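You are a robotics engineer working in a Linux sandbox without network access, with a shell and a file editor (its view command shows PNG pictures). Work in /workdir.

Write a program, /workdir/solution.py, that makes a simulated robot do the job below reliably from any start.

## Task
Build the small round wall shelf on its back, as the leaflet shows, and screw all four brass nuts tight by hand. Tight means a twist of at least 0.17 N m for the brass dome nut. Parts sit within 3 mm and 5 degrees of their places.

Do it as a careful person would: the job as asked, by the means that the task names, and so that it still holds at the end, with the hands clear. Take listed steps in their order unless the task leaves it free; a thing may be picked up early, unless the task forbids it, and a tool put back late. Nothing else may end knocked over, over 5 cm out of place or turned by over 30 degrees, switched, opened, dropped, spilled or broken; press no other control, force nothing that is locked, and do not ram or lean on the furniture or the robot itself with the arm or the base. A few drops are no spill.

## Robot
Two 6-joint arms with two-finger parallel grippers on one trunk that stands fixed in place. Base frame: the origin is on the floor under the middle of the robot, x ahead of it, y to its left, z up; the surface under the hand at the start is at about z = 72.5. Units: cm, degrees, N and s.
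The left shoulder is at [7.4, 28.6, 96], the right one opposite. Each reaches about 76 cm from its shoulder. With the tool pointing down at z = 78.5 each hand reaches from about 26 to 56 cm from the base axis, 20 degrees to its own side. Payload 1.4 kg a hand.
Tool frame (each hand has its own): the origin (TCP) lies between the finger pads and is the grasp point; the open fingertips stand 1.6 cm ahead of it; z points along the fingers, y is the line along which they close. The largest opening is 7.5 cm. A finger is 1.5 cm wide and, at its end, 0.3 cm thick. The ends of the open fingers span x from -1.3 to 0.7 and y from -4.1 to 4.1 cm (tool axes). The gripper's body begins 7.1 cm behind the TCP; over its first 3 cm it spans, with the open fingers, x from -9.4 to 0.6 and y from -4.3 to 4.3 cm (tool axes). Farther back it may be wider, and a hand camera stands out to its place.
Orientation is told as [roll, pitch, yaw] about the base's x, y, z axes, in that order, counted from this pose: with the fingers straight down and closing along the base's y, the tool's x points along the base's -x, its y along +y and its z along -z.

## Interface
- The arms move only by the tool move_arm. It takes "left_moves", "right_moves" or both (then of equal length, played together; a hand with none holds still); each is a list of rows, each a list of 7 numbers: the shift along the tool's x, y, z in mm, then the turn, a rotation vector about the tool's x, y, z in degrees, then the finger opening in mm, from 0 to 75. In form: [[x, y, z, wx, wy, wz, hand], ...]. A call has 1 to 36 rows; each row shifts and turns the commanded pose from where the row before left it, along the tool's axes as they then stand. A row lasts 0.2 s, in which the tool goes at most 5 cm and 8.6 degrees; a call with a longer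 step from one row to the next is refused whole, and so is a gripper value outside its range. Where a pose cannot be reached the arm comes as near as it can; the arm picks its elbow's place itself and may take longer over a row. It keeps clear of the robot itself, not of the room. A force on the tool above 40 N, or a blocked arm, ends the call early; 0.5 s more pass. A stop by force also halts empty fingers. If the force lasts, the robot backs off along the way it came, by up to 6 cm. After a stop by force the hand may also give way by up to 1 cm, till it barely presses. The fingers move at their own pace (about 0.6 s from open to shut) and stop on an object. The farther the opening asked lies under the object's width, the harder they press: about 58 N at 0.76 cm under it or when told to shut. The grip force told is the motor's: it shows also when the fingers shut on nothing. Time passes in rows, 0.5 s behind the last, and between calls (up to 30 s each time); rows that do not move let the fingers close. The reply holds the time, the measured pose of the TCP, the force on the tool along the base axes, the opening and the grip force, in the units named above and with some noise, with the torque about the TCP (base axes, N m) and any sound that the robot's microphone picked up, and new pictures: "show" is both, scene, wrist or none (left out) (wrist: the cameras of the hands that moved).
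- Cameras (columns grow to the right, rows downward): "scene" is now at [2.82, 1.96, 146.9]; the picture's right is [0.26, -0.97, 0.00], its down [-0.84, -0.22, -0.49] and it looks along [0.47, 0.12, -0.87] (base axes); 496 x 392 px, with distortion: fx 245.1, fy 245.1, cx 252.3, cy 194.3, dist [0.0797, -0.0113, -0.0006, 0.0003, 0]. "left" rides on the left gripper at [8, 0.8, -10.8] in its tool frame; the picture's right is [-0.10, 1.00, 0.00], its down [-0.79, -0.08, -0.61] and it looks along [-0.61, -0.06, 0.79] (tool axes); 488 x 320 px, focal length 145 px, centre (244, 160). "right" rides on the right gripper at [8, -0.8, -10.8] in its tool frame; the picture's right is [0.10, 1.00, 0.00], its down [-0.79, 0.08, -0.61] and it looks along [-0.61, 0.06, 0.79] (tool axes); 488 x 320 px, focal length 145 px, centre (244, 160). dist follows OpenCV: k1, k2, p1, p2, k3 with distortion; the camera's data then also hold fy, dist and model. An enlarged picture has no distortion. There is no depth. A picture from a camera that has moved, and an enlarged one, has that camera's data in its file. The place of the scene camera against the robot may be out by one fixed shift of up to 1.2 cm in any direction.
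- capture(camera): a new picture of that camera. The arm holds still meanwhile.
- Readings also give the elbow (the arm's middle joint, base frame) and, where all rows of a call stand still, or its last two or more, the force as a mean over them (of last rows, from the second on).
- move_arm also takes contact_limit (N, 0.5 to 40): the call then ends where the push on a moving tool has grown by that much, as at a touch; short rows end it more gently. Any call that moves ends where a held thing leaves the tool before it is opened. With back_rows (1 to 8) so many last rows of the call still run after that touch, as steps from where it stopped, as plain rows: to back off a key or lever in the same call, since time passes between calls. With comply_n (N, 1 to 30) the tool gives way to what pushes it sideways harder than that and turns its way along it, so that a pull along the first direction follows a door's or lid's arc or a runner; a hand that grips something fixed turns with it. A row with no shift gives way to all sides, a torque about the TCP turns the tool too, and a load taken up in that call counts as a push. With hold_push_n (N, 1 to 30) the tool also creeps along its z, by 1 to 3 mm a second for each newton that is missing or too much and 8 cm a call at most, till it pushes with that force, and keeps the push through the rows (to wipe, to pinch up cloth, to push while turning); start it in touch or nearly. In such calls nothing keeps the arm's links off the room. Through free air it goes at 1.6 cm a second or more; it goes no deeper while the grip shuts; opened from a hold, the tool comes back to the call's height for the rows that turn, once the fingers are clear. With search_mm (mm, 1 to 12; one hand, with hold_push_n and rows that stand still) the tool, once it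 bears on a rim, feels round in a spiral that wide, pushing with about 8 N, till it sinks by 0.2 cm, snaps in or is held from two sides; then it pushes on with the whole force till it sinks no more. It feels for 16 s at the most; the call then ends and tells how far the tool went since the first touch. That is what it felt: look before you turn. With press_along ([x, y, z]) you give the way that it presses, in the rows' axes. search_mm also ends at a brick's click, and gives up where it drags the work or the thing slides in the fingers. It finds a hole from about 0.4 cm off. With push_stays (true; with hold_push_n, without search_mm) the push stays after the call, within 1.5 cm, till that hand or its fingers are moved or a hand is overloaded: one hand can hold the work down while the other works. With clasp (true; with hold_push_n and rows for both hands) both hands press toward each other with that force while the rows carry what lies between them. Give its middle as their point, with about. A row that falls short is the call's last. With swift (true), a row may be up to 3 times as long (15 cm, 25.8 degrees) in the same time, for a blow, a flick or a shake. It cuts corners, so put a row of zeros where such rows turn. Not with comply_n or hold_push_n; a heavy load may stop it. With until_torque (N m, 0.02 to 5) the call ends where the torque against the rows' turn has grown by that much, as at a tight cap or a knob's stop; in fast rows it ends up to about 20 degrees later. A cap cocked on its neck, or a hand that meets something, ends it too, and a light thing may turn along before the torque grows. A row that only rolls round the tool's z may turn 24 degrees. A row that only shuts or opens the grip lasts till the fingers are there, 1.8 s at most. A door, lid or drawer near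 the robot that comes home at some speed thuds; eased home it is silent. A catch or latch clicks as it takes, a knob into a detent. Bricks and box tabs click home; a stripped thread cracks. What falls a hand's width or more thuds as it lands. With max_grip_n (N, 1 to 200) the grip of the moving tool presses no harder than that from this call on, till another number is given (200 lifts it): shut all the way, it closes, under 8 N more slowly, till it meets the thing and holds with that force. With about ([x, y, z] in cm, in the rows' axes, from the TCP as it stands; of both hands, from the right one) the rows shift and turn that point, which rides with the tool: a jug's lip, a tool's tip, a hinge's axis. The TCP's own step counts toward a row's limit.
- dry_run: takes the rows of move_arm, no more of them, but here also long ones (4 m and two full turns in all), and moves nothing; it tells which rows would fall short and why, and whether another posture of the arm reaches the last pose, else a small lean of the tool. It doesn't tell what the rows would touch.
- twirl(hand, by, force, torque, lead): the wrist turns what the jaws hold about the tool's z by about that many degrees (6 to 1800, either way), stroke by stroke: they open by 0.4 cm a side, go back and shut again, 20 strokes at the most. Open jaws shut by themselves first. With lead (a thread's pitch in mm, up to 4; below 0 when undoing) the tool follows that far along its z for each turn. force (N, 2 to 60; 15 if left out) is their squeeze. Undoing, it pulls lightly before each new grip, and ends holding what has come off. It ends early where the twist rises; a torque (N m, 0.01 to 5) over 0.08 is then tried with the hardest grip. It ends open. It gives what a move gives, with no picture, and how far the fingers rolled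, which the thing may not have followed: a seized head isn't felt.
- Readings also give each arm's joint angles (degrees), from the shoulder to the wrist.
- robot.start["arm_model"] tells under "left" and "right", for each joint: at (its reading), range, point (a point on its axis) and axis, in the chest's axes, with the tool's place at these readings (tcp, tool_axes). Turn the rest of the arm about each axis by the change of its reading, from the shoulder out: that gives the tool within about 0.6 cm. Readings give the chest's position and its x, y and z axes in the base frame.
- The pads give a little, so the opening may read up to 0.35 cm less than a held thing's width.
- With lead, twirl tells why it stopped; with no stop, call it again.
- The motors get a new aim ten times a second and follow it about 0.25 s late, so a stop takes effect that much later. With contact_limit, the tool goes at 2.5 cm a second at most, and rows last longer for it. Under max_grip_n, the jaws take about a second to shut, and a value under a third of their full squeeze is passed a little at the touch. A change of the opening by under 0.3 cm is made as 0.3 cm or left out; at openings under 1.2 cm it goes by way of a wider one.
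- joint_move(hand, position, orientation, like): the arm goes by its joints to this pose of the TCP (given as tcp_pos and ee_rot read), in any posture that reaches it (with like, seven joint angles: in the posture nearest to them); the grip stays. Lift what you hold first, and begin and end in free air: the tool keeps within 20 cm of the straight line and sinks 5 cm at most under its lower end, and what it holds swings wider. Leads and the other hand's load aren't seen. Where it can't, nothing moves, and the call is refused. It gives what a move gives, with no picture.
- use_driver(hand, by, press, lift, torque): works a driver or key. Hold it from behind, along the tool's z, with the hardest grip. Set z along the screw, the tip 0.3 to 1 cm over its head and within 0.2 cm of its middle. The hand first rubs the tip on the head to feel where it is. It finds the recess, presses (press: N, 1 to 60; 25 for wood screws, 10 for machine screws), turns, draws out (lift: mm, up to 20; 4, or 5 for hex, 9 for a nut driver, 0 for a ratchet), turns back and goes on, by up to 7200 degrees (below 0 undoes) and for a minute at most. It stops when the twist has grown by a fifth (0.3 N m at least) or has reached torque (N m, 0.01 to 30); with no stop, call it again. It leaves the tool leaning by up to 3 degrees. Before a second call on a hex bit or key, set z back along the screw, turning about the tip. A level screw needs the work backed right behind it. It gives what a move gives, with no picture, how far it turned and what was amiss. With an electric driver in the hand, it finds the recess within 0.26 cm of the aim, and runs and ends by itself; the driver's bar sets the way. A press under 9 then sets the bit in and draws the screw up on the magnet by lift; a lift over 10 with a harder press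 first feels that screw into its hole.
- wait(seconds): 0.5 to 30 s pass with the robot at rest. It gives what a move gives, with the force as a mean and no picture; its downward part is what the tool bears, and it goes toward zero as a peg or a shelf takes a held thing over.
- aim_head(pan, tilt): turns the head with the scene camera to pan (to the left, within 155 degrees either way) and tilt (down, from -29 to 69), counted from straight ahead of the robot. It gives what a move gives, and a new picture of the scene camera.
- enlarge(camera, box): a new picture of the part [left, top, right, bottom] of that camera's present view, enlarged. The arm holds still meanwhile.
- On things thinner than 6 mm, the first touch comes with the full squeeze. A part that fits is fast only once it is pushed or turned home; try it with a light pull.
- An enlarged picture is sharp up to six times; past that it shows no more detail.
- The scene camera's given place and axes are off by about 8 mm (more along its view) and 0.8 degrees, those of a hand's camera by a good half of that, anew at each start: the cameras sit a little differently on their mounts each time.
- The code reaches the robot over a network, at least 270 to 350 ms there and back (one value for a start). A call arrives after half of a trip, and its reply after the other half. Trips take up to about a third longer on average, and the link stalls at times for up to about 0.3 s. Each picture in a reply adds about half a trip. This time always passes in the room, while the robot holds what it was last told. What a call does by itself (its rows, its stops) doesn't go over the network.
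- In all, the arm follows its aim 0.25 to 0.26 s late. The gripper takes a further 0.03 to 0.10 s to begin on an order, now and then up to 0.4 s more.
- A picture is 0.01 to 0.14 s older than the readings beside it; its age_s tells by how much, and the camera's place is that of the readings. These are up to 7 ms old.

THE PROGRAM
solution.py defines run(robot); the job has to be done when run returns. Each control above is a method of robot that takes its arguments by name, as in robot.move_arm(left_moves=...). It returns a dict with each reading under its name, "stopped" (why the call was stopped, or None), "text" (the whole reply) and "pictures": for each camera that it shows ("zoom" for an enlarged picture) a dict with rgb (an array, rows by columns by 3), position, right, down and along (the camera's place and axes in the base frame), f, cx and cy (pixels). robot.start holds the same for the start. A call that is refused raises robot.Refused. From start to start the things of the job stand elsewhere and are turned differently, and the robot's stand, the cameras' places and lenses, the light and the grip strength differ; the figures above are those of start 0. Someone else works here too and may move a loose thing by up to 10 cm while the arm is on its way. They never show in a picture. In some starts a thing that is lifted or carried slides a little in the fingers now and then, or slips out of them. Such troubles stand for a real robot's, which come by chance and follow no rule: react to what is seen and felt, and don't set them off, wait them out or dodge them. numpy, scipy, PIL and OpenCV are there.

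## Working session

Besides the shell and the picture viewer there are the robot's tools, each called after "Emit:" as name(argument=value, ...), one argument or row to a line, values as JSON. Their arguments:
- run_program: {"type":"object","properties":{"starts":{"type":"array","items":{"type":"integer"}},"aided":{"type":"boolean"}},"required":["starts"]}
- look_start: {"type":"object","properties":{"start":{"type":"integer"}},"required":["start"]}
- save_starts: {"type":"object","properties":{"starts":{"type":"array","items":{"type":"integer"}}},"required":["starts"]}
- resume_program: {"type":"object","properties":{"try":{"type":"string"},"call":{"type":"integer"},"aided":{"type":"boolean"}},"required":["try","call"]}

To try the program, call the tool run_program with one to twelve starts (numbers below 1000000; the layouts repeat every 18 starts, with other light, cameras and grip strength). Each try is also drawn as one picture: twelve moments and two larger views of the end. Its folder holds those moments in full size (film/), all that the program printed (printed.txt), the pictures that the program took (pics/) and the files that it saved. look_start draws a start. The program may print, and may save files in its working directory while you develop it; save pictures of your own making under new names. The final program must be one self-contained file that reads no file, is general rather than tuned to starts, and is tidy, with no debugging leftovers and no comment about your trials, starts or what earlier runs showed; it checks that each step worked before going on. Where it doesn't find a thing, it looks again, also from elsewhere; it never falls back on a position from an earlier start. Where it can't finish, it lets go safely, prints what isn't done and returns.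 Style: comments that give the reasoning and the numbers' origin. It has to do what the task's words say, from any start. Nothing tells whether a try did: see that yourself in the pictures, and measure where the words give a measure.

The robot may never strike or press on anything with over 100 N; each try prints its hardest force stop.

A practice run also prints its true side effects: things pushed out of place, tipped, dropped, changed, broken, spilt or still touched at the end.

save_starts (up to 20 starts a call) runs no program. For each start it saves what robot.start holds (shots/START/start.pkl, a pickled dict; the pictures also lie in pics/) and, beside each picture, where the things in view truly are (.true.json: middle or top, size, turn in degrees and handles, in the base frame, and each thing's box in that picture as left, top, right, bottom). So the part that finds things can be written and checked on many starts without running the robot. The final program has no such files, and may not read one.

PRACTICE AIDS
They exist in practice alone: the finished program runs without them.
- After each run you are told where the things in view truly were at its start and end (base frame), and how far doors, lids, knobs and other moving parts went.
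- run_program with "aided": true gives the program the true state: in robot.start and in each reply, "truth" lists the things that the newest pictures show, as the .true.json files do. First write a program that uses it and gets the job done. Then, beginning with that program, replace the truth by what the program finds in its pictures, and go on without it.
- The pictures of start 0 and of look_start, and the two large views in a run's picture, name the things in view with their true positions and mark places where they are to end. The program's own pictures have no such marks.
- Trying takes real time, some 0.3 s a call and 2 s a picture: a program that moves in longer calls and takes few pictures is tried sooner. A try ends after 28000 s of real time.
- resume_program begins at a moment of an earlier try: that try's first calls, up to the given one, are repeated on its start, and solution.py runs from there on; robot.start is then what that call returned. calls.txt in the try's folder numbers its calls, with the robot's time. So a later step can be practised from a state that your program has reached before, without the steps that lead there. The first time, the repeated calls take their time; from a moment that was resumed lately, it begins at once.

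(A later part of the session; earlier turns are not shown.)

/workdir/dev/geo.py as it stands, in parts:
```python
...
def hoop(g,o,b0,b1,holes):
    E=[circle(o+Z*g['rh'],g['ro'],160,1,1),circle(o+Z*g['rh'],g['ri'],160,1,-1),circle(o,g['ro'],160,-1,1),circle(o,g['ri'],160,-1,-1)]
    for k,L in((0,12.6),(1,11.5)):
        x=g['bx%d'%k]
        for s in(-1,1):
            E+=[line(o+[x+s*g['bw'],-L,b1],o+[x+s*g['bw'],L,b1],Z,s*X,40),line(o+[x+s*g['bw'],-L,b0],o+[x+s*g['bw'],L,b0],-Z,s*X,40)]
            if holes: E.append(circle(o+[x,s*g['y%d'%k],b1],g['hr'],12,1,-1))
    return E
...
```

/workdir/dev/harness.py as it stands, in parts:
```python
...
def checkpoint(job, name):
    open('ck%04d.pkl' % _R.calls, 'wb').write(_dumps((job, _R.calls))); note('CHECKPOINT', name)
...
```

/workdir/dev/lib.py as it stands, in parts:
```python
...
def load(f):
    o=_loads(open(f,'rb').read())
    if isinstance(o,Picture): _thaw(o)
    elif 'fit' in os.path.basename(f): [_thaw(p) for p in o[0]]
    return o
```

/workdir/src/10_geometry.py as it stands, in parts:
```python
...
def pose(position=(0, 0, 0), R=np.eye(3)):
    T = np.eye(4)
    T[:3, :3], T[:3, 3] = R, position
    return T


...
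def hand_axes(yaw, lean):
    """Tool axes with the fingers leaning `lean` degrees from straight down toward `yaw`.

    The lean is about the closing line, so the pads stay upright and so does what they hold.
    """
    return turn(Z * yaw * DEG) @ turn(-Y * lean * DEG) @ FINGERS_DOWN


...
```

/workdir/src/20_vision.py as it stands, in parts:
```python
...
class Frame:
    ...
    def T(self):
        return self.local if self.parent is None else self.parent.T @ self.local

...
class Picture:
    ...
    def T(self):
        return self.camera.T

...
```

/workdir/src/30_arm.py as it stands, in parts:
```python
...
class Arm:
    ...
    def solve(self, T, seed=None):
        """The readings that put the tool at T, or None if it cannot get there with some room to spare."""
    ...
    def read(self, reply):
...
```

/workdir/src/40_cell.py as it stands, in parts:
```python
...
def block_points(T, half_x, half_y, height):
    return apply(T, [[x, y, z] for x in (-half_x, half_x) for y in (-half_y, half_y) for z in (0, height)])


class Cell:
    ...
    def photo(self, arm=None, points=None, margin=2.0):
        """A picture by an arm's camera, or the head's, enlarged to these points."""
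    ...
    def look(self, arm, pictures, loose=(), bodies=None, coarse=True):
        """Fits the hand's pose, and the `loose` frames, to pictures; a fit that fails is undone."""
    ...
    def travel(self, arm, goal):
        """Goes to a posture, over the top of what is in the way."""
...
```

```bash
cd /workdir; cat src/40_cell.py src/50_job.py
```

```text
# ---------------------------------------------------------------- knowing where things are

BOARD_Z = TABLE_Z + BOARD_THICK
HEAD_PAN, HEAD_TILT = 6, 56                         # takes in all of the table that the arms can reach
WORK_CENTRE, WORK_HALF = (44, 10), (27, 55)         # that part of the table
PARKED = np.array([-57.7, 19, 82, 77, 90, -17])     # either arm, out to its side and out of the head's view
SEEN = 0.55                                         # share of a thing's edges that shows it is there


def outline_points(*bodies):
    return np.concatenate([apply(body.T, body.shape.edges[::5, 0]) for body in bodies])


def block_points(T, half_x, half_y, height):
    return apply(T, [[x, y, z] for x in (-half_x, half_x) for y in (-half_y, half_y) for z in (0, height)])


class Cell:
    """The robot, its cameras and the things on the table."""

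    def __init__(self, robot):
        self.robot = robot
        self.left, self.right = self.arms = Arm(robot, "left"), Arm(robot, "right")
        self.things = []

    def add(self, shape, T, cov=None, parent=None):
        self.things.append(Frame(T, cov, parent, shape))
        return self.things[-1]

    def photo(self, arm=None, points=None, margin=2.0):
        """A picture by an arm's camera, or the head's, enlarged to these points."""
        view, camera = (self.head_view, self.head) if arm is None else (arm.view, arm.camera)
        box = [0, 0, *view["rgb"].shape[1::-1]] if points is None else view_box(view, camera.T, points, margin)
        data = self.robot.enlarge(camera="scene" if arm is None else arm.side, box=box)["pictures"]["zoom"]
        blockers = [PLATE] + [solid for other in self.arms if other is not arm for solid in other.solids()]
        if arm is not None:
            blockers += [placed(solid, arm.tool.T) for solid in gripper_solids(arm.width)]
        return Picture(data, camera, blockers)

    def look(self, arm, pictures, loose=(), bodies=None, coarse=True):
        """Fits the hand's pose, and the `loose` frames, to pictures; a fit that fails is undone."""
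        bodies = self.things if bodies is None else bodies
        free = [arm.tool, *loose]
        before = [(frame.local, frame.cov) for frame in free]
        for wider in (1, 3, 8):
            for frame, (local, cov) in zip(free, before):
                frame.local, frame.cov = local, cov * wider
            result = fit(pictures, bodies, free, self.things, coarse or wider > 1)
            if support(result, bodies) > SEEN:
                arm.doubt(wider)
                arm.learn()
                return result
        for frame, (local, cov) in zip(free, before):
            frame.local, frame.cov = local, cov
        return None

    # ---- the first look round

    def calibrate_camera(self, arm):
        """Finds how the hand's camera sits, from the outline of the fingers at two openings."""
        pictures, fingers = [], []
        for opening in (7.0, 2.0):
            arm.set_opening(opening)
            fingers.append(Frame(np.eye(4), parent=arm.tool, shape=fingers_shape(arm.width)))
            pictures.append(self.photo(arm, outline_points(fingers[-1]), 1.0))
            pictures[-1].blockers, pictures[-1].only = [], fingers[-1]
        return support(fit(pictures, fingers, [arm.camera]), fingers) > SEEN

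    def find_hoops(self, wide):
        """Both hoops, the one with the rods first, each with its picture."""
        ring = Shape([round_edge(HOOP_THICK * Z, radius, (0, 1), (0, 1)) for radius in (RING_INNER, RING_OUTER)])
        found = []
        for T in search_level(wide, ring, BOARD_Z, WORK_CENTRE, WORK_HALF, [0], 2):
            picture = self.photo(points=block_points(T, 16, 16, 8), margin=1)
            T, = search_level(picture, hoop_shape(False), BOARD_Z, T[:2, 3], (1.5, 1.5), range(-180, 180, 4))
            hoop = Frame(T, shape=hoop_shape(False))
            rods = [Frame(np.eye(4), parent=hoop, shape=rod_shape(rod)) for rod in RODS]
            for bodies, cov in (([hoop], spread([0.8, 0.6, 1.5], [0.7, 0.7, 2])), ([hoop, *rods], spread(0.3, 0.5))):
                hoop.cov = cov
                result = fit([picture], bodies, [hoop])
            if result[hoop][0] < SEEN:
                raise Trouble("the two hoops were not found")
            found.append((support(result, rods), hoop.T, picture))
        return [item[1:] for item in sorted(found, key=lambda item: -item[0])]

    def find_plank(self, bar, picture, centre, half, yaws):
        """The best fit of one plank standing on edge, clear of the things already known."""
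        known = [placed(solid, thing.T) for thing in self.things for solid in thing.shape.solids
                 if thing is not self.board]
        found = []
        for T in search_level(picture, plank_shape(bar), BOARD_Z, centre, half, yaws, 5):
            plank = Frame(T, spread([0.6, 0.6, 0.02], [0.4, 0.1, 3]), shape=plank_shape(bar))
            if clearance(outline_points(plank), known) > 1:
                found.append((fit([picture], [plank], [plank], self.things)[plank][0], plank))
        return max(found, key=lambda item: item[0], default=(0, None))

    def survey(self):
        """Finds the big parts and the board, and from them the head camera's true place."""
        self.head_view = self.robot.aim_head(pan=HEAD_PAN, tilt=HEAD_TILT)["pictures"]["scene"]
        self.head = Frame(camera_pose(self.head_view))
        wide = self.photo()
        (back, back_picture), (front, front_picture) = self.find_hoops(wide)

        # The back hoop lies on the level board: that takes out the camera's errors of height and tilt.
        level = upright([*back[:2, 3], BOARD_Z], heading(back))
        correction = level @ inverse(back)
        self.head.local = correction @ self.head.local
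        self.hoop = self.add(hoop_shape(False), level)
        self.rods = {rod: self.add(rod_shape(rod), np.eye(4), parent=self.hoop) for rod in RODS}
        front = correction @ front
        self.front = self.add(hoop_shape(True), upright([*front[:2, 3], BOARD_Z + FRONT_HOOP_REST], heading(front)),
                              spread([0.6, 0.6, 0.3], [0.3, 0.3, 1]))
        fit([front_picture], [self.front], [self.front])

        # The board runs through both hoops; the planks stand on it beyond the back hoop.
        along = unit((self.front.T - level)[:2, 3])
        yaw = np.arctan2(-along[0], along[1]) / DEG
        centre = level[:2, 3] - 27 * along
        picture = self.photo(points=block_points(upright([*centre, BOARD_Z], yaw), 17, 13, 8), margin=1)
        pictures = [back_picture, front_picture, picture]
        self.board = self.add(board_shape(), upright([*(level[:2, 3] + BOARD_OFFSET * along), BOARD_Z], yaw), sliding(0.3, 0.3))
        self.planks = []
        for bar in (0, 1):
            share, plank = self.find_plank(bar, picture, centre, (12, 16), yaw + 90 + np.arange(-24, 25, 6))
            if share < SEEN:
                raise Trouble("a plank was not found")
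            self.things.append(plank)
            self.planks.append(plank)

        free = [self.hoop, self.front, self.board, *self.planks]
        for frame in free:
            frame.cov = sliding(0.1, 0.3)
        self.head.cov = spread(0.3, 0.3)
        for frame in (self.front, *self.planks):
            frame.cov = spread([0.1, 0.1, 0.03], [0.2, 0.1, 0.3])
        fit(pictures, self.things, [self.head, *free], coarse=False)

    # ---- getting about

    def big_obstacles(self, arm):
        """What a travelling hand keeps clear of, in bulk."""
        board = self.board.T
        solids = [PLATE, box_solid([-200, -200, 0], [200, 200, BOARD_Z + 2.7]),
                  placed(post_solid(np.zeros(3), RING_OUTER, ROD_TOP + 0.8), self.hoop.T),
                  placed(box_solid([BOARD_HALF[0] + 4, -90, -1], [90, 90, 8]), board),      # what lies behind the board
                  placed(box_solid([BOARD_HALF[0] + 11, -90, -1], [90, 90, 35]), board)]    # the leaflet
        return solids + [placed(plank.shape.solids[0], plank.T) for plank in self.planks if plank is not arm.held]

    def near_obstacles(self, but):
        """What a hand at work keeps clear of; rods are thickened so that they cannot slip between its points."""
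        solids = [PLATE] + [placed(post_solid(rod_foot(rod), 0.8, ROD_TOP + 0.2), self.hoop.T) for rod in RODS]
        return solids + [placed(solid, thing.T) for thing in self.things for solid in thing.shape.solids
                         if thing is not but and thing is not self.board]

    def travel(self, arm, goal):
        """Goes to a posture, over the top of what is in the way."""
        solids, points = self.big_obstacles(arm), arm.points(max(arm.opening, arm.width))
        routes = []
        for height in (0, *(BOARD_Z + np.array([6, 12.5, 17, 20, 24]))):
            up, down = arm.rise(arm.q, height), arm.rise(goal, height)[::-1]
            across = arm.ramp(up[-1], down[0], 4.0)
            room = min(clearance(apply(arm.predict(q), points), solids) for q in arm.ramp(up[-1], down[0], 2.0))
            routes.append((room, up[1:] + across + down[1:]))
            if room > 2:
                break
        room, path = max(routes, key=lambda route: route[0])
        note('travel', arm.side, goal, 'room %.1f' % room, len(path))  #D
        if not arm.follow(path):
            raise Trouble(f"the {arm.side} arm was stopped on its way")

    def park(self, arm):
        self.travel(arm, PARKED)


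# ---------------------------------------------------------------- the job

PLANK_WEIGHT = (1.7, 1.55)       # N, from how far the arm sags under each


class Job(Cell):

    def prepare(self):
        for arm in self.arms:
            arm.follow(arm.ramp(arm.q, PARKED, 4.0))
            arm.jump(PARKED)
            arm.bias[:] = 0
            if not self.calibrate_camera(arm):
                raise Trouble(f"the {arm.side} camera does not show its fingers")
        self.survey()

    def seat_of_plank(self, bar):
        return self.hoop.T @ pose([BAR_X[bar], 0, HOOP_THICK])

    def plan_plank_grip(self, arm, bar):
        """The hand's pose in the plank's frame: as upright and as near the middle as reach allows."""
        plank, seat = self.planks[bar], self.seat_of_plank(bar)
        others = self.near_obstacles(plank)
        points, options = arm.points(3.5), []
        for lean in range(10, 76, 5):
            for offset in (0, 2, 4, 6, 8, 10):
                depth = min(2.2, 7.1 * np.cos(lean * DEG) - 0.6 * np.sin(lean * DEG) - 1.4)
                options.append((lean + 2.5 * offset, pose([0, -offset, PLANK_HIGH - depth], hand_axes(90, lean))))
        for _, grip in sorted(options, key=lambda option: option[0]):
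            poses = [plank.T @ grip, seat @ grip, shifted(seat @ grip, (ROD_TOP + 0.7) * Z)]
            if clearance(apply(grip, points), plank.shape.solids) < 0.7:
                continue
            if any(clearance(apply(T, points), others) < 0.8 for T in poses):
                continue
            postures = [arm.solve(T) for T in poses]
            if all(q is not None and q[2] > ELBOW_STRAIGHT + 28 for q in postures):
                note('grip', _, grip[:3, 3], postures)  #D
                return grip
        raise Trouble("no grip on the plank is in reach")

    def take_plank(self, arm, bar):
        plank = self.planks[bar]
        # A plank is the same either way round: its own y is taken to point away from the arm.
        if (plank.T[:3, 3] - arm.pivots[0]) @ plank.T[:3, 1] < 0:
            plank.local = plank.local @ upright(np.zeros(3), 180)
        arm.opening = 4.5
        grip = pose([0, -2, PLANK_HIGH], hand_axes(90, 25))
        for height in (9.0, 4.7):
            if height < 9:
                grip = self.plan_plank_grip(arm, bar)
            self.travel(arm, arm.solve(shifted(plank.T @ grip, height * Z)))
            plank.cov = sliding(0.05, 0.1)
            self.look(arm, [self.photo(arm, outline_points(*self.planks, self.hoop), 1)], [plank])
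        arm.settle(shifted(plank.T @ grip, 4.7 * Z), (0.4, 0.4, 0.6, 2, 2, 2))
        arm.follow(arm.line(plank.T @ grip)[0])
        self.look(arm, [self.photo(arm, outline_points(plank), 1)], [plank])
        arm.settle(plank.T @ grip, (0.15, 0.15, 0.3, 0.7, 0.7, 0.7))
        arm.set_opening(0, 6)
        note('width', arm.width)  #D
        plank.attach(arm.tool, spread([0.15, 0.1, 0.15], [1, 0.7, 1]))
        arm.held, arm.load = plank, (PLANK_WEIGHT[bar], apply(plank.local, PLANK_HIGH / 2 * Z))
        self.look(arm, [self.photo(arm, outline_points(plank), 1)], [plank])
        note('grip is', twist_between(inverse(grip), plank.local) / [1, 1, 1, DEG, DEG, DEG])  #D
        arm.follow(arm.line(shifted(arm.tool.T, 4 * Z), 0.8)[0])

    def watch(self, arm, part, coarse=False):
        """Where the held part is against the hoop, from the hand's camera and the head's."""
        part.cov = part.cov + spread([0.03, 0.01, 0.03], [0.1, 0.2, 0.1])
        self.hoop.cov = self.hoop.cov + sliding(0.02, 0.05)
        points = outline_points(part, self.hoop)
        pictures = [self.photo(arm, points, 1), self.photo(None, points, 1)]
        return self.look(arm, pictures, [part, self.hoop], coarse=coarse)

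    def put_on_rods(self, arm, part, seat, tolerance):
        def entry():
            return self.hoop.T @ shifted(seat, (ROD_TOP - seat[2, 3]) * Z) @ inverse(part.local)

        def height():
            return part.T[2, 3] - BOARD_Z - ROD_TOP

        above = arm.solve(shifted(entry(), 0.7 * Z))
        self.travel(arm, above - 2 * np.eye(6)[1])
        part.cov = spread([0.1, 0.05, 0.1], [0.5, 0.7, 0.5])
        self.watch(arm, part, True)
        # A rock of every joint both ways finds the middles of their dead bands under this load.
        above = arm.solve(shifted(entry(), 0.7 * Z), arm.q) - 1.2 * np.eye(6)[1]
        rock = 1.5 * np.array([1, -1, -1, -1, 1, 1])
        for goal in (above + rock, above):
            arm.follow(arm.ramp(arm.q, goal))
        for attempt in range(8):
            for _ in range(5):
                arm.settle(entry(), tolerance, part.local[:3, 3], gap=0.45)
                self.watch(arm, part)
                if arm.settle(entry(), tolerance, part.local[:3, 3], gap=0.45, tries=0) < 1.4:
                    break
            note('pre', arm.miss(entry(), part.local[:3, 3], 0.45)[0] / [1, 1, 1, DEG, DEG, DEG], 'bias', arm.bias)  #D
            step = -(height() + 1.1) / arm.jacobian(arm.q, part.T[:3, 3])[2, 1] * np.eye(6)[1]
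            start = arm.q
            arm.follow([start + step * k / 4 for k in range(1, 5)], free=False)
            self.watch(arm, part)
            note('DIP', attempt, arm.q - start, 'rel', twist_between(entry() @ part.local, part.T) / [1, 1, 1, DEG, DEG, DEG])  #D
            if height() < -0.35:
                break
            arm.follow(arm.ramp(arm.q, start), free=False)
        else:
            raise Trouble("it does not go on")
        for share in (0.35, 0.75, 1.04, 1.06):
            goal = shifted(entry(), -share * (ROD_TOP - seat[2, 3]) * Z)
            arm.follow(arm.line(goal, 0.7)[0], free=False)
            self.hoop.cov = self.hoop.cov + sliding(0.2, 0.5)
            self.watch(arm, part, True)
            note('rel', twist_between(self.hoop.T @ seat, part.T) / [1, 1, 1, DEG, DEG, DEG], 'hoop', self.hoop.T[:3, 3], heading(self.hoop.T))  #D
            if part.T[2, 3] - BOARD_Z - seat[2, 3] < 0.2:
                break

    def let_go(self, arm, opening):
        arm.load = arm.held = None
        arm.play([arm.resting(arm.q)] * 2)
        arm.set_opening(opening)

    def fit_plank(self, bar):
        arm, plank, seat = self.right, self.planks[bar], pose([BAR_X[bar], 0, HOOP_THICK])
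        self.take_plank(arm, bar)
        self.put_on_rods(arm, plank, seat, (0.04, 0.04, 0.22, 0.8, 0.8, 0.2))
        self.let_go(arm, 4.5)
        plank.parent, plank.local = self.hoop, seat
```

```bash
cd /workdir; cat dev/harness.py dev/build.py dev/lib.py dev/s1.py
```

```text
# ======== DEV HARNESS
import pickle as _pk, time as _time, io as _io, os as _os, traceback as _tb, base64 as _b64, zlib as _zl
np.set_printoptions(precision=2, suppress=True, linewidth=200)
class _P(_pk.Pickler):
    def persistent_id(s, o):
        if isinstance(o, _Robot): return 'robot'
        if isinstance(o, type) and globals().get(o.__name__) is o and o.__module__ == Frame.__module__: return 'class:' + o.__name__
    def reducer_override(s, o):
        if type(o).__module__ == Frame.__module__ and not isinstance(o, type) and hasattr(o, '__dict__') and not callable(o):
            d = dict(o.__dict__)
            if isinstance(o, Picture): d['image'] = cv2.imencode('.png', o.image.astype(np.uint8))[1]
            return object.__new__, (type(o),), d
        return NotImplemented
class _U(_pk.Unpickler):
    robot = None
    def persistent_load(s, k): return s.robot if k == 'robot' else globals()[k[6:]]
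def _dumps(o):
    b = _io.BytesIO(); _P(b, 4).dump(o); return b.getvalue()
def _loads(b, robot=None):
    u = _U(_io.BytesIO(b)); u.robot = robot; return u.load()
def _thaw(p):
    if p.image.ndim < 3: p.image = cv2.imdecode(p.image, 1).astype(np.float32)
    return p
def _overlay(pictures, bodies, others, before=None):
    ims = []
    for p in pictures:
        im = cv2.resize(p.image.astype(np.uint8)[..., ::-1], None, fx=2, fy=2, interpolation=cv2.INTER_CUBIC)
        for o in outlines([p], bodies, others):
            _, px, n = o.place(); off, st = p.nearest_edges(px, n, 2)
            for u, d, s in zip(px, off, st):
                cv2.circle(im, (int(round((u[0] * 2 + .5) * 4)), int(round((u[1] * 2 + .5) * 4))), 4, (0, 255, 0) if abs(d) < 1 and s > 3.5 else (0, 0, 255), -1, cv2.LINE_AA, 2)
        ims.append(np.pad(im, ((0, 784 - im.shape[0]), (0, 0), (0, 0))))
    return np.hstack(ims)
class _Robot:
    def __init__(s, r, calls=0):
        s.r = r; s.start = r.start; s.Refused = r.Refused; s.calls = calls; s.t = r.start.get('t', 0); s.truth = r.start.get('truth'); s.log = open('calls.log', 'a'); s.last = r.start
    def __getattr__(s, k):
        f = getattr(s.r, k)
        def g(**a):
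            s.calls += 1; r = f(**a); s.t = r.get('t', s.t)
            if 't' in r: s.last = r
            if r.get('truth'): s.truth = r['truth']
            s.log.write('#%d %s %s\n%s\n' % (s.calls, k, {x: (len(v) if 'moves' in x else v) for x, v in a.items()}, r['text'])); s.log.flush()
            return r
        return g
_R = None; _nfit = [0]; _fit = fit; _SAVE = True
def note(*a):
    with open('notes.txt', 'a') as f: print('[%d %.0fs]' % (_R.calls, _R.t) if _R else '', *a, file=f)
def fit(pictures, bodies, free, others=(), coarse=True):
    if not _SAVE: return _fit(pictures, bodies, free, others, coarse)
    _nfit[0] += 1; name = 'fit%04d_%03d' % (_R.calls if _R else 0, _nfit[0])
    open(name + '.pkl', 'wb').write(_dumps((pictures, bodies, free, list(others), coarse)))
    before = [f.local for f in free]; t = _time.process_time()
    r = _fit(pictures, bodies, free, others, coarse)
    note(name, '%.1fs' % (_time.process_time() - t), ' '.join('%.2f/%d' % r[b] for b in bodies if r[b][1]), '|', *[twist_between(b, f.local) / [1, 1, 1, DEG, DEG, DEG] for b, f in zip(before, free)][:3])
    cv2.imwrite(name + '.jpg', _overlay(pictures, bodies, others), [1, 85])
    return r
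_photo = Cell.photo
def _photo2(self, *a, **k):
    p = _photo(self, *a, **k); open('pic%04d.pkl' % _R.calls, 'wb').write(_dumps(p)); return p
Cell.photo = _photo2
def dlog(a, path, way, cmd, free):
    if _R: _pk.dump((a.side, path[0], path[-1], way, cmd, a.q, a.load_torque(a.q), a.load, free, path[max(0, len(path) - 5)]), open('follow.pkl', 'ab'))
def checkpoint(job, name):
    open('ck%04d.pkl' % _R.calls, 'wb').write(_dumps((job, _R.calls))); note('CHECKPOINT', name)
def truth(word):
    t = _R.truth or []
    return [(x['centre'], x['yaw'], x['tilt']) for x in (t['things'] if isinstance(t, dict) else t) if word in x['name']]
_CK = None
def run(robot):
    global _R
    _R = _Robot(robot); job = None
    if _CK:
        job, _R.calls = _loads(_zl.decompress(_b64.b64decode(_CK)), _R)
    try: dev_run(_R, job)
    except Exception: print(_tb.format_exc()); note(_tb.format_exc())
"""build.py [script.py [checkpoint.pkl]] : dev build;  build.py final : the clean program"""
import sys,glob,base64,zlib,re
src=''.join(open(f).read() for f in sorted(glob.glob('/workdir/src/*.py')))
if sys.argv[1]=='final':
    src=''.join(l for l in src.splitlines(True) if not l.rstrip().endswith('#D'))
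else:
    src+=open('/workdir/dev/harness.py').read()+open(sys.argv[1]).read()
    if len(sys.argv)>2: src+='\n_CK=%r\n'%base64.b64encode(zlib.compress(open(sys.argv[2],'rb').read())).decode()
compile(src,'solution.py','exec');open('/workdir/solution.py','w').write(src)
import glob,sys,os
exec(''.join(open(f).read() for f in sorted(glob.glob('/workdir/src/*.py')))+open('/workdir/dev/harness.py').read())
_SAVE=False
def note(*a): print(*a)
def load(f):
    o=_loads(open(f,'rb').read())
    if isinstance(o,Picture): _thaw(o)
    elif 'fit' in os.path.basename(f): [_thaw(p) for p in o[0]]
    return o
def dev_run(robot, j):
    j = Job(robot); j.prepare(); checkpoint(j, 'survey')
    j.fit_plank(0); checkpoint(j, 'long'); j.fit_plank(1); checkpoint(j, 'short')
    a = j.right; c = j.hoop.T[:3, 3]
    j.park(a); j.photo(None, block_points(shifted(j.hoop.T, [0, -31, 0]), 20, 13, 1), 0); checkpoint(j, 'parked')
    j.travel(a, a.solve(pose([c[0] - 2, c[1] - 30, 86], hand_axes(0, 5)))); j.look(a, [j.photo(a)])
```

View /workdir/start0/pics/000_scene.png

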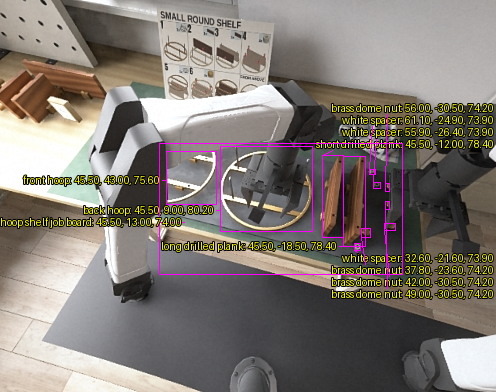

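```bash
cd /workdir; ls; ls runs | tr '\n' ' '; ls runs/016_start0 | tr '\n' ' ' | head -c 1500; ls shots | tr '\n' ' '; python3 - <<'E'
import json,glob
f=sorted(glob.glob('shots/0/pics/*scene*.true.json'))[0]
t=json.load(open(f)); 
print(type(t), list(t) if isinstance(t,dict) else len(t))
for x in (t['things'] if isinstance(t,dict) else t): print(x)
E
```

```text
dev
pics
runs
shots
solution.py
src
start0
002_start0 003_start0 004_start0 005_start0 006_start0 007_start0 008_start0 009_start0 010_start0 011_start1 011_start11 011_start14 011_start4 012_start0 012_start14 012_start4 013_start0 013_start11 013_start14 013_start4 014_start0 015_start0 016_start0 016_start1 016_start11 016_start16 016_start6 calls.log calls.txt ck0017.pkl ck0062.pkl ck0097.pkl ck0099.pkl film film.png fit0006_001.jpg fit0006_001.pkl fit0012_002.jpg fit0012_002.pkl fit0015_003.jpg fit0015_003.pkl fit0015_004.jpg fit0015_004.pkl fit0016_005.jpg fit0016_005.pkl fit0016_006.jpg fit0016_006.pkl fit0016_007.jpg fit0016_007.pkl fit0017_008.jpg fit0017_008.pkl fit0017_009.jpg fit0017_009.pkl fit0017_010.jpg fit0017_010.pkl fit0017_011.jpg fit0017_011.pkl fit0017_012.jpg fit0017_012.pkl fit0017_013.jpg fit0017_013.pkl fit0017_014.jpg fit0017_014.pkl fit0017_015.jpg fit0017_015.pkl fit0017_016.jpg fit0017_016.pkl fit0019_017.jpg fit0019_017.pkl fit0021_018.jpg fit0021_018.pkl fit0024_019.jpg fit0024_019.pkl fit0026_020.jpg fit0026_020.pkl fit0030_021.jpg fit0030_021.pkl fit0041_022.jpg fit0041_022.pkl fit0048_023.jpg fit0048_023.pkl fit0051_024.jpg fit0051_024.pkl fit0054_025.jpg fit0054_025.pkl fit0057_026.jpg fit0057_026.pkl fit0060_027.jpg fit0060_027.pkl fit0064_028.jpg fit0064_028.pkl fit0066_029.jpg fit0066_029.pkl fit0068_030.jpg fit0068_030.pkl fit0070_031.jpg fit0070_031.pkl fit0074_032.jpg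 fit0074_032.pkl fit0083_033.jpg fit0083_033.pkl fit0086_034.jpg fit0086_034.pkl fit0089_035.jpg fit0089_035.pkl fit0092_036.jpg fit0092_036.pkl fit0095_037.jpg fit0095_037.pkl fit0101_038.jpg fit0101_038.pkl follow.pkl notes.txt pic0004.pkl pic0006.pkl pic0010.pkl pic0012.pkl pic0014.pkl pic0015.pkl pic0016.pkl pic0017.pkl pic0019.pkl pic0021.pkl pic0024.pkl pic0026.pkl pic0029.pkl pic0030.pkl pic0040.pkl pic000 1 10 11 12 13 14 15 16 17 2 3 4 5 6 7 8 9 <class 'dict'> ['time_s', 'things']
{'name': 'front hoop', 'centre': [45.5, 43.0, 75.6], 'size': [30.9, 30.9, 0.9], 'yaw': -90.0, 'tilt': 0, 'foot_top_z': [75.2, 76.1], 'box': [166, 151, 216, 204]}
{'name': 'long drilled plank', 'centre': [45.5, -18.5, 78.4], 'size': [26.2, 1.4, 10.0], 'yaw': 180.0, 'tilt': 0, 'foot_top_z': [73.4, 83.4], 'box': [343, 156, 365, 246]}
{'name': 'short drilled plank', 'centre': [45.5, -12.0, 78.4], 'size': [23.8, 1.4, 10.0], 'yaw': 180.0, 'tilt': 0, 'foot_top_z': [73.4, 83.4], 'box': [322, 155, 343, 237]}
{'name': 'white spacer', 'centre': [32.6, -21.6, 73.9], 'size': [1.6, 1.6, 1.0], 'yaw': 126.0, 'tilt': 0, 'foot_top_z': [73.4, 74.4], 'box': [354, 243, 360, 250]}
{'name': 'white spacer', 'centre': [55.9, -26.4, 73.9], 'size': [1.6, 1.6, 1.0], 'yaw': 21.0, 'tilt': 0, 'foot_top_z': [73.4, 74.4], 'box': [373, 182, 380, 188]}
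{'name': 'white spacer', 'centre': [61.1, -24.9, 73.9], 'size': [1.6, 1.6, 1.0], 'yaw': -155.0, 'tilt': 0, 'foot_top_z': [73.4, 74.4], 'box': [369, 169, 375, 174]}
{'name': 'white spacer', 'centre': [46.6, -22.1, 73.9], 'size': [1.6, 1.6, 1.0], 'yaw': 16.0, 'tilt': 0, 'foot_top_z': [73.4, 74.4]}
{'name': 'brass dome nut', 'centre': [37.8, -23.6, 74.2], 'size': [2.5, 2.5, 1.7], 'yaw': 25.0, 'tilt': 0, 'foot_top_z': [73.4, 75.1], 'box': [361, 228, 370, 237]}
{'name': 'brass dome nut', 'centre': [42.0, -30.5, 74.2], 'size': [2.5, 2.5, 1.7], 'yaw': 90.0, 'tilt': 0, 'foot_top_z': [73.4, 75.1], 'box': [384, 223, 395, 230]}
{'name': 'brass dome nut', 'centre': [49.0, -30.5, 74.2], 'size': [2.5, 2.5, 1.7], 'yaw': 90.0, 'tilt': 0, 'foot_top_z': [73.4, 75.1], 'box': [385, 201, 389, 209]}
{'name': 'brass dome nut', 'centre': [56.0, -30.5, 74.2], 'size': [2.5, 2.5, 1.7], 'yaw': 90.0, 'tilt': 0, 'foot_top_z': [73.4, 75.1], 'box': [385, 183, 389, 191]}
{'name': 'back hoop', 'centre': [45.5, 9.0, 80.2], 'size': [30.9, 30.9, 13.6], 'yaw': -90.0, 'tilt': 0, 'foot_top_z': [73.4, 87.0], 'box': [220, 146, 312, 231]}
{'name': 'hoop shelf job board', 'centre': [45.5, 13.0, 74.0], 'size': [94.0, 34.0, 3.1], 'yaw': -90.0, 'tilt': 0, 'foot_top_z': [72.5, 75.6], 'box': [159, 143, 402, 274]}
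```

```bash
cd /workdir; python3 - <<'E'
import json,glob
for s in range(18):
    seen={}
    for f in sorted(glob.glob(f'shots/{s}/pics/*.true.json')):
        for x in json.load(open(f))['things']:
            seen[(x['name'],tuple(x['centre']))]=x
    h=[x for x in seen.values() if x['name']=='back hoop'][0]['centre']
    print(s,h[:2],'S',[(x['centre'][0],x['centre'][1])+((x['centre'][2],x['tilt']) if x['tilt'] or x['centre'][2]!=73.9 else ()) for x in seen.values() if 'spacer' in x['name']],'N',[(x['centre'][0],x['centre'][1])+((x['centre'][2],x['tilt']) if x['tilt'] or x['centre'][2]!=74.2 else ()) for x in seen.values() if 'nut' in x['name']])
E
python3 - <<'E'
import pickle,numpy as np
s=pickle.load(open('/workdir/shots/0/start.pkl','rb'))
m=s['arm_model']['right']
for k in m: print(k,np.round(m[k],2).tolist())
E
```

```text
0 [45.5, 9.0] S [(32.6, -21.6), (55.9, -26.4), (61.1, -24.9), (46.6, -22.1)] N [(37.8, -23.6), (42.0, -30.5), (49.0, -30.5), (56.0, -30.5)]
1 [50.5, 4.0] S [(34.3, -35.4), (39.9, -27.5), (43.2, -29.9)] N [(41.4, -33.5), (49.7, -35.2), (54.0, -35.5), (60.7, -33.7)]
2 [50.5, 4.0] S [(42.3, -30.8), (31.9, -25.1, 73.2, 90), (39.5, -26.5)] N [(40.0, -35.5), (47.0, -35.5), (54.0, -35.5), (58.7, -34.7)]
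3 [40.5, 4.0] S [(56.5, -32.0), (26.1, -36.5), (22.6, -31.2, 73.2, 90), (34.7, -28.8)] N [(30.0, -35.5), (36.3, -33.5), (44.0, -35.5), (51.0, -35.5)]
4 [35.5, 9.0] S [(28.9, -24.6), (25.2, -23.3), (36.0, -25.3), (35.1, -21.6)] N [(21.0, -25.2), (27.8, -31.3), (39.0, -30.5), (46.0, -30.5)]
5 [40.5, 9.0] S [(38.5, -21.8), (55.2, -25.6), (34.9, -22.2), (32.6, -31.4)] N [(26.4, -24.4), (38.9, -26.5), (44.0, -30.5), (51.0, -30.5)]
6 [50.5, 9.0] S [(32.3, -19.4, 73.0, 0), (54.8, -25.6), (39.7, -21.5), (64.6, -23.9)] N [(34.0, -29.2), (47.2, -25.4), (54.0, -30.5), (61.0, -30.5)]
7 [35.5, 9.0] S [(49.1, -26.2), (39.7, -24.0), (28.9, -25.3), (35.8, -24.5)] N [(20.6, -28.4), (30.3, -29.4), (39.0, -30.5), (46.0, -30.5)]
8 [40.5, 4.0] S [(56.5, -32.3), (40.4, -32.0)] N [(25.6, -28.6), (35.8, -33.9), (44.0, -35.5), (49.7, -35.6)]
9 [45.5, 4.0] S [(46.1, -30.6), (40.5, -30.0)] N [(33.9, -28.9), (38.7, -35.9), (49.0, -35.5), (56.0, -35.5)]
10 [35.5, 9.0] S [(32.4, -25.7), (45.5, -25.8), (20.7, -32.0), (28.1, -23.9)] N [(21.9, -27.4), (32.0, -30.5), (39.0, -30.5), (46.0, -30.5)]
11 [35.5, -1.0] S [(20.2, -32.1), (41.0, -31.5), (36.4, -32.8)] N [(27.5, -37.4), (32.0, -40.5), (38.1, -40.6), (42.8, -39.5)]
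12 [50.5, 9.0] S [(43.1, -21.7), (36.6, -30.2), (59.0, -23.6), (50.8, -26.8)] N [(40.6, -28.6), (47.0, -30.5), (51.1, -30.5), (61.0, -30.5)]
13 [40.5, 9.0] S [(24.1, -23.5), (46.5, -26.9), (35.7, -24.5)] N [(27.0, -32.0), (34.6, -31.1), (44.0, -30.5), (51.0, -30.5)]
14 [45.5, -1.0] S [(44.6, -32.7), (51.6, -35.8)] N [(34.0, -41.0), (42.0, -40.5), (49.0, -40.5), (56.0, -40.5)]
15 [35.5, 4.0] S [(26.3, -33.4), (35.5, -29.8), (23.3, -29.6), (42.4, -27.9)] N [(21.0, -37.0), (32.0, -35.5), (39.0, -35.5), (43.8, -34.9)]
16 [35.5, 14.0] S [(35.9, -19.2), (22.3, -16.6), (43.8, -20.2)] N [(17.7, -20.3, 73.9, 38), (32.0, -25.5), (39.0, -25.5), (45.6, -24.2)]
17 [45.5, 9.0] S [(52.1, -24.3), (30.6, -25.8)] N [(31.4, -30.4), (39.0, -23.5), (49.0, -30.5), (56.0, -30.5)]
at [10.4, 5.82, 0.0, 104.65, 69.23, 89.35, 9.99]
range [[-148.0, 173.0], [-88.0, 118.0], [0.0, 0.0], [2.0, 175.0], [-88.0, 88.0], [2.0, 178.0], [-118.0, 118.0]]
point [[6.0, -30.0, -4.09], [7.97, -29.64, 0.0], [7.97, -29.64, 0.0], [10.6, -29.15, 26.26], [35.24, -24.63, 23.32], [39.16, -23.91, 15.94], [35.29, -24.58, 12.39]]
axis [[0.0, 0.0, 1.0], [-0.18, 0.98, 0.0], [0.0, 0.0, 0.0], [-0.18, 0.98, 0.0], [-0.18, 0.98, 0.0], [-0.98, -0.18, -0.01], [0.0, 0.01, -1.0]]Traceback (most recent call last):
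  File "<stdin>", line 4, in <module>
    return _wrapfunc(a, 'round', decimals=decimals, out=out)
    return _wrapit(obj, method, *args, **kwds)
    result = getattr(arr, method)(*args, **kwds)
numpy._core._exceptions._UFuncOutputCastingError: Cannot cast ufunc 'multiply' output from dtype('float64') to dtype('bool') with casting rule 'same_kind'
```

```bash
cd /workdir; cat runs/016_start0/notes.txt | tail -60 | cut -c1-220
```

```text
[43 76s]       step [ 0.    0.    0.    0.24 -0.09 -0.09] got [ 0.02 -0.03  0.09  0.01 -0.03 -0.09]
[43 76s]    settle [-0.07 -0.04  0.03 -0.45  0.23  0.02]
[44 77s]       step [ 0.    0.    0.    0.16 -0.02 -0.01] got [-0.01  0.04 -0.1   0.07  0.   -0.01]
[44 77s]    settle [-0.08 -0.03  0.01 -0.44  0.22  0.03]
[45 79s]       step [ 0.    0.    0.    0.17 -0.04  0.  ] got [ 0.   -0.05  0.12  0.75  0.01  0.02]
[45 79s]    settle [ 0.25  0.17  0.17 -0.09 -0.34  0.05]
[46 80s]       step [ 0.    0.    0.   -0.65 -0.04 -0.04] got [ 0.02  0.01  0.01 -0.7   0.   -0.07]
[46 80s]    settle [-0.02 -0.01  0.05 -0.38  0.2  -0.02]
[48 80s] fit0048_023 0.2s 0.94/1556 0.89/84 0.89/89 0.94/130 0.87/178 0.90/476 0.62/264 0.97/375 0.95/360 | [-0.02 -0.   -0.   -0.03  0.03 -0.  ] [-0.01 -0.    0.01  0.04  0.02 -0.02] [-0.  0.  0.  0. -0.  0.]
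[48 80s]    settle [ 0.01 -0.01  0.06 -0.34  0.22 -0.01]
[48 80s] pre [ 0.01 -0.01  0.06 -0.34  0.22 -0.01] bias [ 0.09 -0.25 -0.18  0.72  0.27  0.1 ]
[51 84s] fit0051_024 0.2s 0.95/1535 0.95/76 0.93/74 0.82/142 0.82/162 0.91/451 0.63/263 0.96/380 0.96/348 | [-0.    0.02  0.03  0.01 -0.06  0.03] [ 0.01 -0.01 -0.02  0.   -0.11 -0.01] [-0.01 -0.    0.    0.   -0.    0.  
[51 84s] DIP 0 [ 0.    1.16  0.17 -0.12 -0.03  0.  ] rel [-0.11 -0.05 -0.77  0.07  0.4   0.04]
[54 89s] fit0054_025 0.3s 0.95/1644 0.87/52 0.96/52 0.93/170 0.89/165 0.88/404 0.63/262 0.96/392 0.89/150 | [ 0.04 -0.06 -0.09 -0.06  0.03 -0.03] [ 0.01 -0.02 -0.02  0.05 -0.17 -0.  ] [-0.03 -0.01  0.   -0.   -0.    0.03
[54 89s] rel [ 0.01 -0.03  8.07  0.15  0.28  0.01] hoop [45.21  8.47 73.4 ] -0.12574968743959689
[57 93s] fit0057_026 0.3s 0.92/1840 0.95/22 1.00/22 0.85/193 0.89/166 0.83/283 0.55/247 0.95/396 | [ 0.03 -0.03 -0.02 -0.01 -0.02  0.01] [-0.01 -0.02 -0.    0.08 -0.07  0.02] [-0.01 -0.    0.   -0.   -0.   -0.  ]
[57 93s] rel [ 0.02  0.07  3.67  0.39 -0.16  0.03] hoop [45.2   8.47 73.4 ] -0.12669705363641906
[60 98s] fit0060_027 0.3s 0.89/1979 0.56/16 0.75/36 0.76/213 0.92/176 0.81/172 0.61/222 0.92/393 | [ 0.    0.02 -0.03  0.    0.08 -0.01] [ 0.05  0.   -0.01 -0.12 -0.    0.19] [-0.01 -0.    0.   -0.   -0.   -0.01]
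[60 98s] rel [-0.03  0.05  0.05  0.29  0.24 -0.04] hoop [45.19  8.46 73.4 ] -0.1323139269239412
[62 102s] CHECKPOINT long
[62 102s] travel right [ 28.61  18.24  96.    40.06 102.21  25.89] room 2.1 18
[64 108s] fit0064_028 0.2s 0.92/786 0.86/44 0.69/42 0.77/154 0.92/26 0.94/293 0.46/41 0.78/410 0.91/239 | [-0.05 -0.05  0.03 -0.17 -0.05 -0.04] [-0.04  0.02 -0.   -0.   -0.    0.05]
[64 108s] grip 25.0 [ 0.  -2.   7.8] [array([ 27.73,  30.63, 104.41,  23.68,  99.5 ,  25.84]), array([ 48.82,  46.78,  73.67,  40.16,  76.48, -39.91]), array([ 48.58,  45.84,  42.3 ,  72.52,  76.41, -40.15])]
[64 108s] travel right [27.65 26.   99.64 33.06 99.47 25.76] room 2.5 4
[66 111s] fit0066_029 0.1s 0.91/696 0.93/15 0.57/7 0.81/154 0.95/152 0.67/46 0.78/383 0.91/254 | [ 0.02  0.03  0.03 -0.07 -0.09 -0.01] [-0.01 -0.    0.    0.    0.    0.01]
[66 111s]    settle [ 0.09  0.17 -0.08  0.66  0.06  0.34]
[68 114s] fit0068_030 0.1s 0.96/519 0.82/93 0.76/63 0.71/151 0.85/256 | [-0.03  0.04  0.06 -0.02 -0.08  0.07] [ 0.   -0.01 -0.    0.   -0.   -0.  ]
[68 114s]    settle [ 0.12 -0.01 -0.09  0.17 -0.04 -0.07]
[69 117s] width 1.36
[70 117s] fit0070_031 0.1s 0.95/517 0.79/91 0.66/71 0.78/170 0.74/188 | [-0.   -0.01  0.01  0.   -0.02 -0.01] [-0.05 -0.04  0.01  0.38 -0.16 -0.23]
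[70 117s] grip is [-0.13 -0.04  0.14  0.25 -0.19 -0.11]
[71 121s] travel right [ 48.42  43.41  44.89  70.76  76.3  -40.11] room 2.6 21
[74 127s] fit0074_032 0.3s 0.90/1392 0.74/58 0.87/150 0.87/149 0.91/443 0.64/267 0.81/242 0.87/486 | [ 0.01  0.06 -0.08 -0.26 -0.11  0.03] [ 0.01  0.02 -0.   -0.26  0.14  0.25] [-0.    0.01  0.   -0.    0.    0.03]
[76 132s]    settle [-0.03  0.13 -1.64  0.6  -0.58  0.11]
[77 134s]       step [ 0.    0.    3.59 -2.61 -0.25 -0.02] got [-0.03  0.08  3.42 -2.28 -0.1  -0.  ]
[77 134s]    settle [ 0.04  0.22 -0.01 -0.02 -0.19  0.13]
[78 136s]       step [ 0.    0.    0.   -0.34 -0.26 -0.05] got [-0.01 -0.03  0.   -0.11 -0.6  -0.16]
[78 136s]    settle [ 0.18  0.02 -0.07 -0.45 -0.51 -0.17]
[79 137s]       step [ 0.    0.    0.   -0.24  0.3   0.07] got [ 0.03  0.05  0.11 -0.9   0.48  0.16]
[79 137s]    settle [-0.24 -0.19 -0.03 -0.72  0.3   0.07]
[80 139s]       step [ 0.    0.    0.    0.56 -0.13 -0.03] got [ 0.04 -0.06  0.31  0.28 -0.16 -0.01]
[80 139s]    settle [ 0.02 -0.06  0.1  -0.55 -0.06 -0.01]
[81 140s]       step [ 0.    0.    0.    0.07  0.11 -0.03] got [-0.01  0.03 -0.02  0.12  0.12 -0.03]
[81 140s]    settle [ 0.    0.03  0.13 -0.4  -0.04  0.01]
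[83 140s] fit0083_033 0.2s 0.89/1411 0.75/64 0.98/114 0.97/116 0.90/424 0.64/264 0.81/285 0.89/477 | [ 0.02  0.02  0.04  0.02 -0.07 -0.01] [ 0.   -0.    0.    0.    0.01 -0.  ] [0.   0.   0.   0.   0.   0.02]
[83 140s]    settle [-0.03  0.01  0.09 -0.38  0.01  0.03]
[83 140s] pre [-0.03  0.01  0.09 -0.38  0.01  0.03] bias [ 0.02 -0.18 -0.36  0.81  0.06 -0.12]
[86 144s] fit0086_034 0.2s 0.90/1397 0.77/64 0.87/104 1.00/102 0.89/410 0.60/262 0.84/303 0.90/468 | [-0.    0.02  0.05  0.03 -0.05  0.  ] [ 0.   -0.   -0.02 -0.04 -0.02 -0.06] [ 0.   -0.01  0.    0.    0.   -0.01]
[86 144s] DIP 0 [ 0.    1.17  0.21 -0.12 -0.02  0.01] rel [-0.07 -0.11 -0.65 -0.16  0.53  0.02]
[89 149s] fit0089_035 0.3s 0.89/1330 0.75/67 0.81/59 1.00/58 0.91/319 0.56/268 0.88/378 0.92/462 | [-0.01 -0.01 -0.12 -0.08  0.11 -0.05] [-0.01  0.   -0.01  0.01 -0.2  -0.06] [-0.02 -0.03  0.    0.    0.    0.03]
[89 149s] rel [-0.09 -0.12  7.77 -0.17  0.59 -0.07] hoop [45.17  8.44 73.41] -0.06626963488807296
[92 153s] fit0092_036 0.3s 0.88/1376 0.67/54 0.65/23 1.00/21 0.89/221 0.77/151 0.93/437 0.89/471 | [ 0.09 -0.06 -0.    0.01  0.02 -0.1 ] [-0.02  0.   -0.01  0.07 -0.13 -0.12] [-0.01 -0.02  0.   -0.    0.    0.02]
[92 153s] rel [ 0.07 -0.06  3.58  0.13 -0.17  0.05] hoop [45.16  8.42 73.41] -0.05072600006262648
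[95 158s] fit0095_037 0.3s 0.87/1321 0.72/39 0.50/54 0.82/56 0.92/132 0.83/132 0.94/391 0.93/415 | [-0.01 -0.02 -0.01 -0.02  0.07 -0.  ] [ 0.    0.02  0.01 -0.13  0.05  0.08] [-0.02  0.    0.   -0.    0.   -0.07]
[95 158s] rel [-0.08 -0.12  0.07 -0.13  0.3   0.12] hoop [45.14  8.42 73.41] -0.12330717581707629
[97 162s] CHECKPOINT short
[97 162s] travel right [-57.7  19.   82.   77.   90.  -17. ] room 2.8 24
[99 170s] CHECKPOINT parked
[99 170s] travel right [13.11 31.63 90.55 49.59 91.37 12.36] room 8.2 13
[101 175s] fit0101_038 0.1s 0.86/386 0.74/27 1.00/8 1.00/9 0.62/85 0.87/203 0.85/129 | [ 0.09  0.02  0.13  0.05 -0.27 -0.09]
```

```bash
cd /workdir; cat > dev/s2.py <<'E'
def dev_run(robot, j):
    a = j.right; c = j.hoop.T[:3, 3]
    nut = np.array([49.0, -30.5, 73.4]) + c - [45.5, 9, 73.4]
    a.opening = 5.0
    for k, (p, yaw, lean) in enumerate((([-1, 4, 8], 0, 10), ([0, 2, 5.5], 0, 40), ([0, 3, 6], -60, 30), ([-3, 6, 9], 50, 20))):
        j.travel(a, a.solve(pose(nut + p, hand_axes(yaw, lean)))); j.look(a, [j.photo(a)])
        j.photo(a, block_points(pose(nut + [-3, 9, 0]), 10, 10, 2), 0)
        j.photo(a, block_points(pose(nut), 1, 1, 2), 0)
        j.photo(a, block_points(pose(nut + [6.9, 4.1, 0]), 1, 1, 1), 0)
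        checkpoint(j, 'view')
E
python3 dev/build.py dev/s2.py runs/016_start0/ck0099.pkl
```

```text
(no output)
```

Emit:
resume_program(
  try="016_start0",
  call=99,
  aided=true,
)

```text
start 0: the program ran to its end; ended at 198 s after 20 calls; force stops 0; side effects: none; picture: runs/017_start0/film.png
truly, at the start (base frame, cm): front hoop middle [45.5, 43.0, 75.6], turned -90.0 degrees; long drilled plank middle [45.5, -18.5, 78.4], turned 180.0 degrees; short drilled plank middle [45.5, -12.0, 78.4], turned 180.0 degrees; white spacer middle [32.6, -21.6, 73.9], turned 126.0 degrees; white spacer middle [55.9, -26.4, 73.9], turned 21.0 degrees; white spacer middle [61.1, -24.9, 73.9], turned -155.0 degrees; white spacer middle [46.6, -22.1, 73.9], turned 16.0 degrees; brass dome nut middle [37.8, -23.6, 74.2], turned 25.0 degrees; brass dome nut middle [42.0, -30.5, 74.2], turned 90.0 degrees; brass dome nut middle [49.0, -30.5, 74.2], turned 90.0 degrees; brass dome nut middle [56.0, -30.5, 74.2], turned 90.0 degrees; back hoop middle [45.5, 9.0, 80.2], turned -90.0 degrees; hoop shelf job board middle [45.5, 13.0, 74.0], turned -90.0 degrees
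truly, at the end (base frame, cm): front hoop middle [45.5, 43.0, 75.6], turned -90.0 degrees; long drilled plank middle [50.4, 9.0, 79.3], turned -90.0 degrees; short drilled plank middle [38.4, 8.9, 79.3], turned -90.0 degrees; white spacer middle [32.6, -21.6, 73.9], turned 126.0 degrees; white spacer middle [55.9, -26.4, 73.9], turned 21.0 degrees; white spacer middle [61.1, -24.9, 73.9], turned -155.0 degrees; white spacer middle [46.6, -22.1, 73.9], turned 16.0 degrees; brass dome nut middle [37.8, -23.6, 74.2], turned 25.0 degrees; brass dome nut middle [42.0, -30.5, 74.2], turned 90.0 degrees; brass dome nut middle [49.0, -30.5, 74.2], turned 90.0 degrees; brass dome nut middle [56.0, -30.5, 74.2], turned 90.0 degrees; checked duster middle [76.5, -22.7, 74.6], its own corners [[74.1, -24.3, 72.6], [79.2, -14.0, 72.6], [79.1, -18.6, 76.9], [67.9, -33.7, 72.6]], 21% lying open; back hoop middle [45.4, 8.9, 80.2], turned -90.0 degrees; hoop shelf job board middle [45.5, 13.0, 74.0], turned -90.0 degrees; orange t-shirt middle [76.8, 2.4, 75.7], its own corners (two of the hem, then the upper outer ends) [[68.9, 2.0, 72.6], [76.1, 2.8, 72.6], [81.7, -7.4, 72.6], [71.3, 10.1, 72.6]], the middle of its top edge [85.2, 0.2, 73.0], 21% lying open
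```

```bash
cd /workdir; cat runs/017_start0/notes.txt | cut -c1-200; ls runs/017_start0/pics | tail -18 | tr '\n' ' '; ls runs/017_start0 | tr '\n' ' '
```

```text
[99 170s] travel right [ 4.98 38.56 90.25 37.88 91.21  4.28] room 3.6 13
[101 175s] fit0101_001 0.1s 0.92/273 0.85/13 0.73/109 0.89/124 | [ 0.13  0.04  0.11  0.16 -0.32 -0.07]
[104 175s] CHECKPOINT view
[104 175s] travel right [  2.76  26.71 127.47 -17.06  92.19   1.59] room 2.7 10
[106 181s] fit0106_002 0.1s 0.84/180 0.67/12 0.61/126 0.89/84 | [ 0.01  0.1   0.03  0.11 -0.04  0.1 ]
[109 181s] CHECKPOINT view
[109 181s] travel right [  9.31  36.71 100.35  28.41 118.51  65.92] room 2.4 13
[111 188s] fit0111_003 0.1s 0.45/132 | [ 0.07 -0.06  0.09 -0.03 -0.15 -0.05]
[111 188s] fit0111_004 0.1s 0.45/132 | [ 0.06 -0.1   0.1  -0.03 -0.15 -0.14]
[111 188s] fit0111_005 0.1s 0.46/132 | [ 0.05 -0.15  0.09 -0.   -0.13 -0.27]
[114 188s] CHECKPOINT view
[114 188s] travel right [  6.68  27.99 105.57  28.2   76.56 -42.04] room 3.1 16
[116 195s] fit0116_006 0.1s 0.80/254 1.00/8 0.76/74 0.69/239 0.59/75 | [ 0.05 -0.09  0.08 -0.02 -0.12 -0.25]
[119 195s] CHECKPOINT view
135_zoom.json 135_zoom.png 138_zoom.json 138_zoom.png 139_zoom.json 139_zoom.png 140_zoom.json 140_zoom.png 141_zoom.json 141_zoom.png 143_zoom.json 143_zoom.png 144_zoom.json 144_zoom.png 145_zoom.json 145_zoom.png 146_zoom.json 146_zoom.png calls.log calls.txt ck0104.pkl ck0109.pkl ck0114.pkl ck0119.pkl film film.png fit0101_001.jpg fit0101_001.pkl fit0106_002.jpg fit0106_002.pkl fit0111_003.jpg fit0111_003.pkl fit0111_004.jpg fit0111_004.pkl fit0111_005.jpg fit0111_005.pkl fit0116_006.jpg fit0116_006.pkl follow.pkl notes.txt pic0101.pkl pic0102.pkl pic0103.pkl pic0104.pkl pic0106.pkl pic0107.pkl pic0108.pkl pic0109.pkl pic0111.pkl pic0112.pkl pic0113.pkl pic0114.pkl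 pic0116.pkl pic0117.pkl pic0118.pkl pic0119.pkl pics printed.txt solution.py 
```

```bash
cd /workdir; cat > dev/pm.py <<'E'
"""pm.py out cols scale picXXXX.pkl... : montage of pickled pictures"""
exec(open('/workdir/dev/lib.py').read())
out,cols,sc=sys.argv[1],int(sys.argv[2]),float(sys.argv[3])
ims=[cv2.resize(load(f).image.astype(np.uint8)[...,::-1],None,fx=sc,fy=sc,interpolation=cv2.INTER_AREA if sc<1 else cv2.INTER_CUBIC) for f in sys.argv[4:]]
h=max(i.shape[0] for i in ims);w=max(i.shape[1] for i in ims)
ims=[np.pad(i,((0,h-i.shape[0]),(0,w-i.shape[1]),(0,0))) for i in ims]
while len(ims)%cols: ims.append(0*ims[0])
cv2.imwrite(out,np.vstack([np.hstack(ims[k:k+cols]) for k in range(0,len(ims),cols)]))
E
cd runs/017_start0; python3 ../../dev/pm.py /workdir/pics/m.png 3 0.9 pic0102.pkl pic0103.pkl pic0104.pkl pic0107.pkl pic0108.pkl pic0109.pkl pic0112.pkl pic0113.pkl pic0114.pkl && echo ok
```

```text
ok
```

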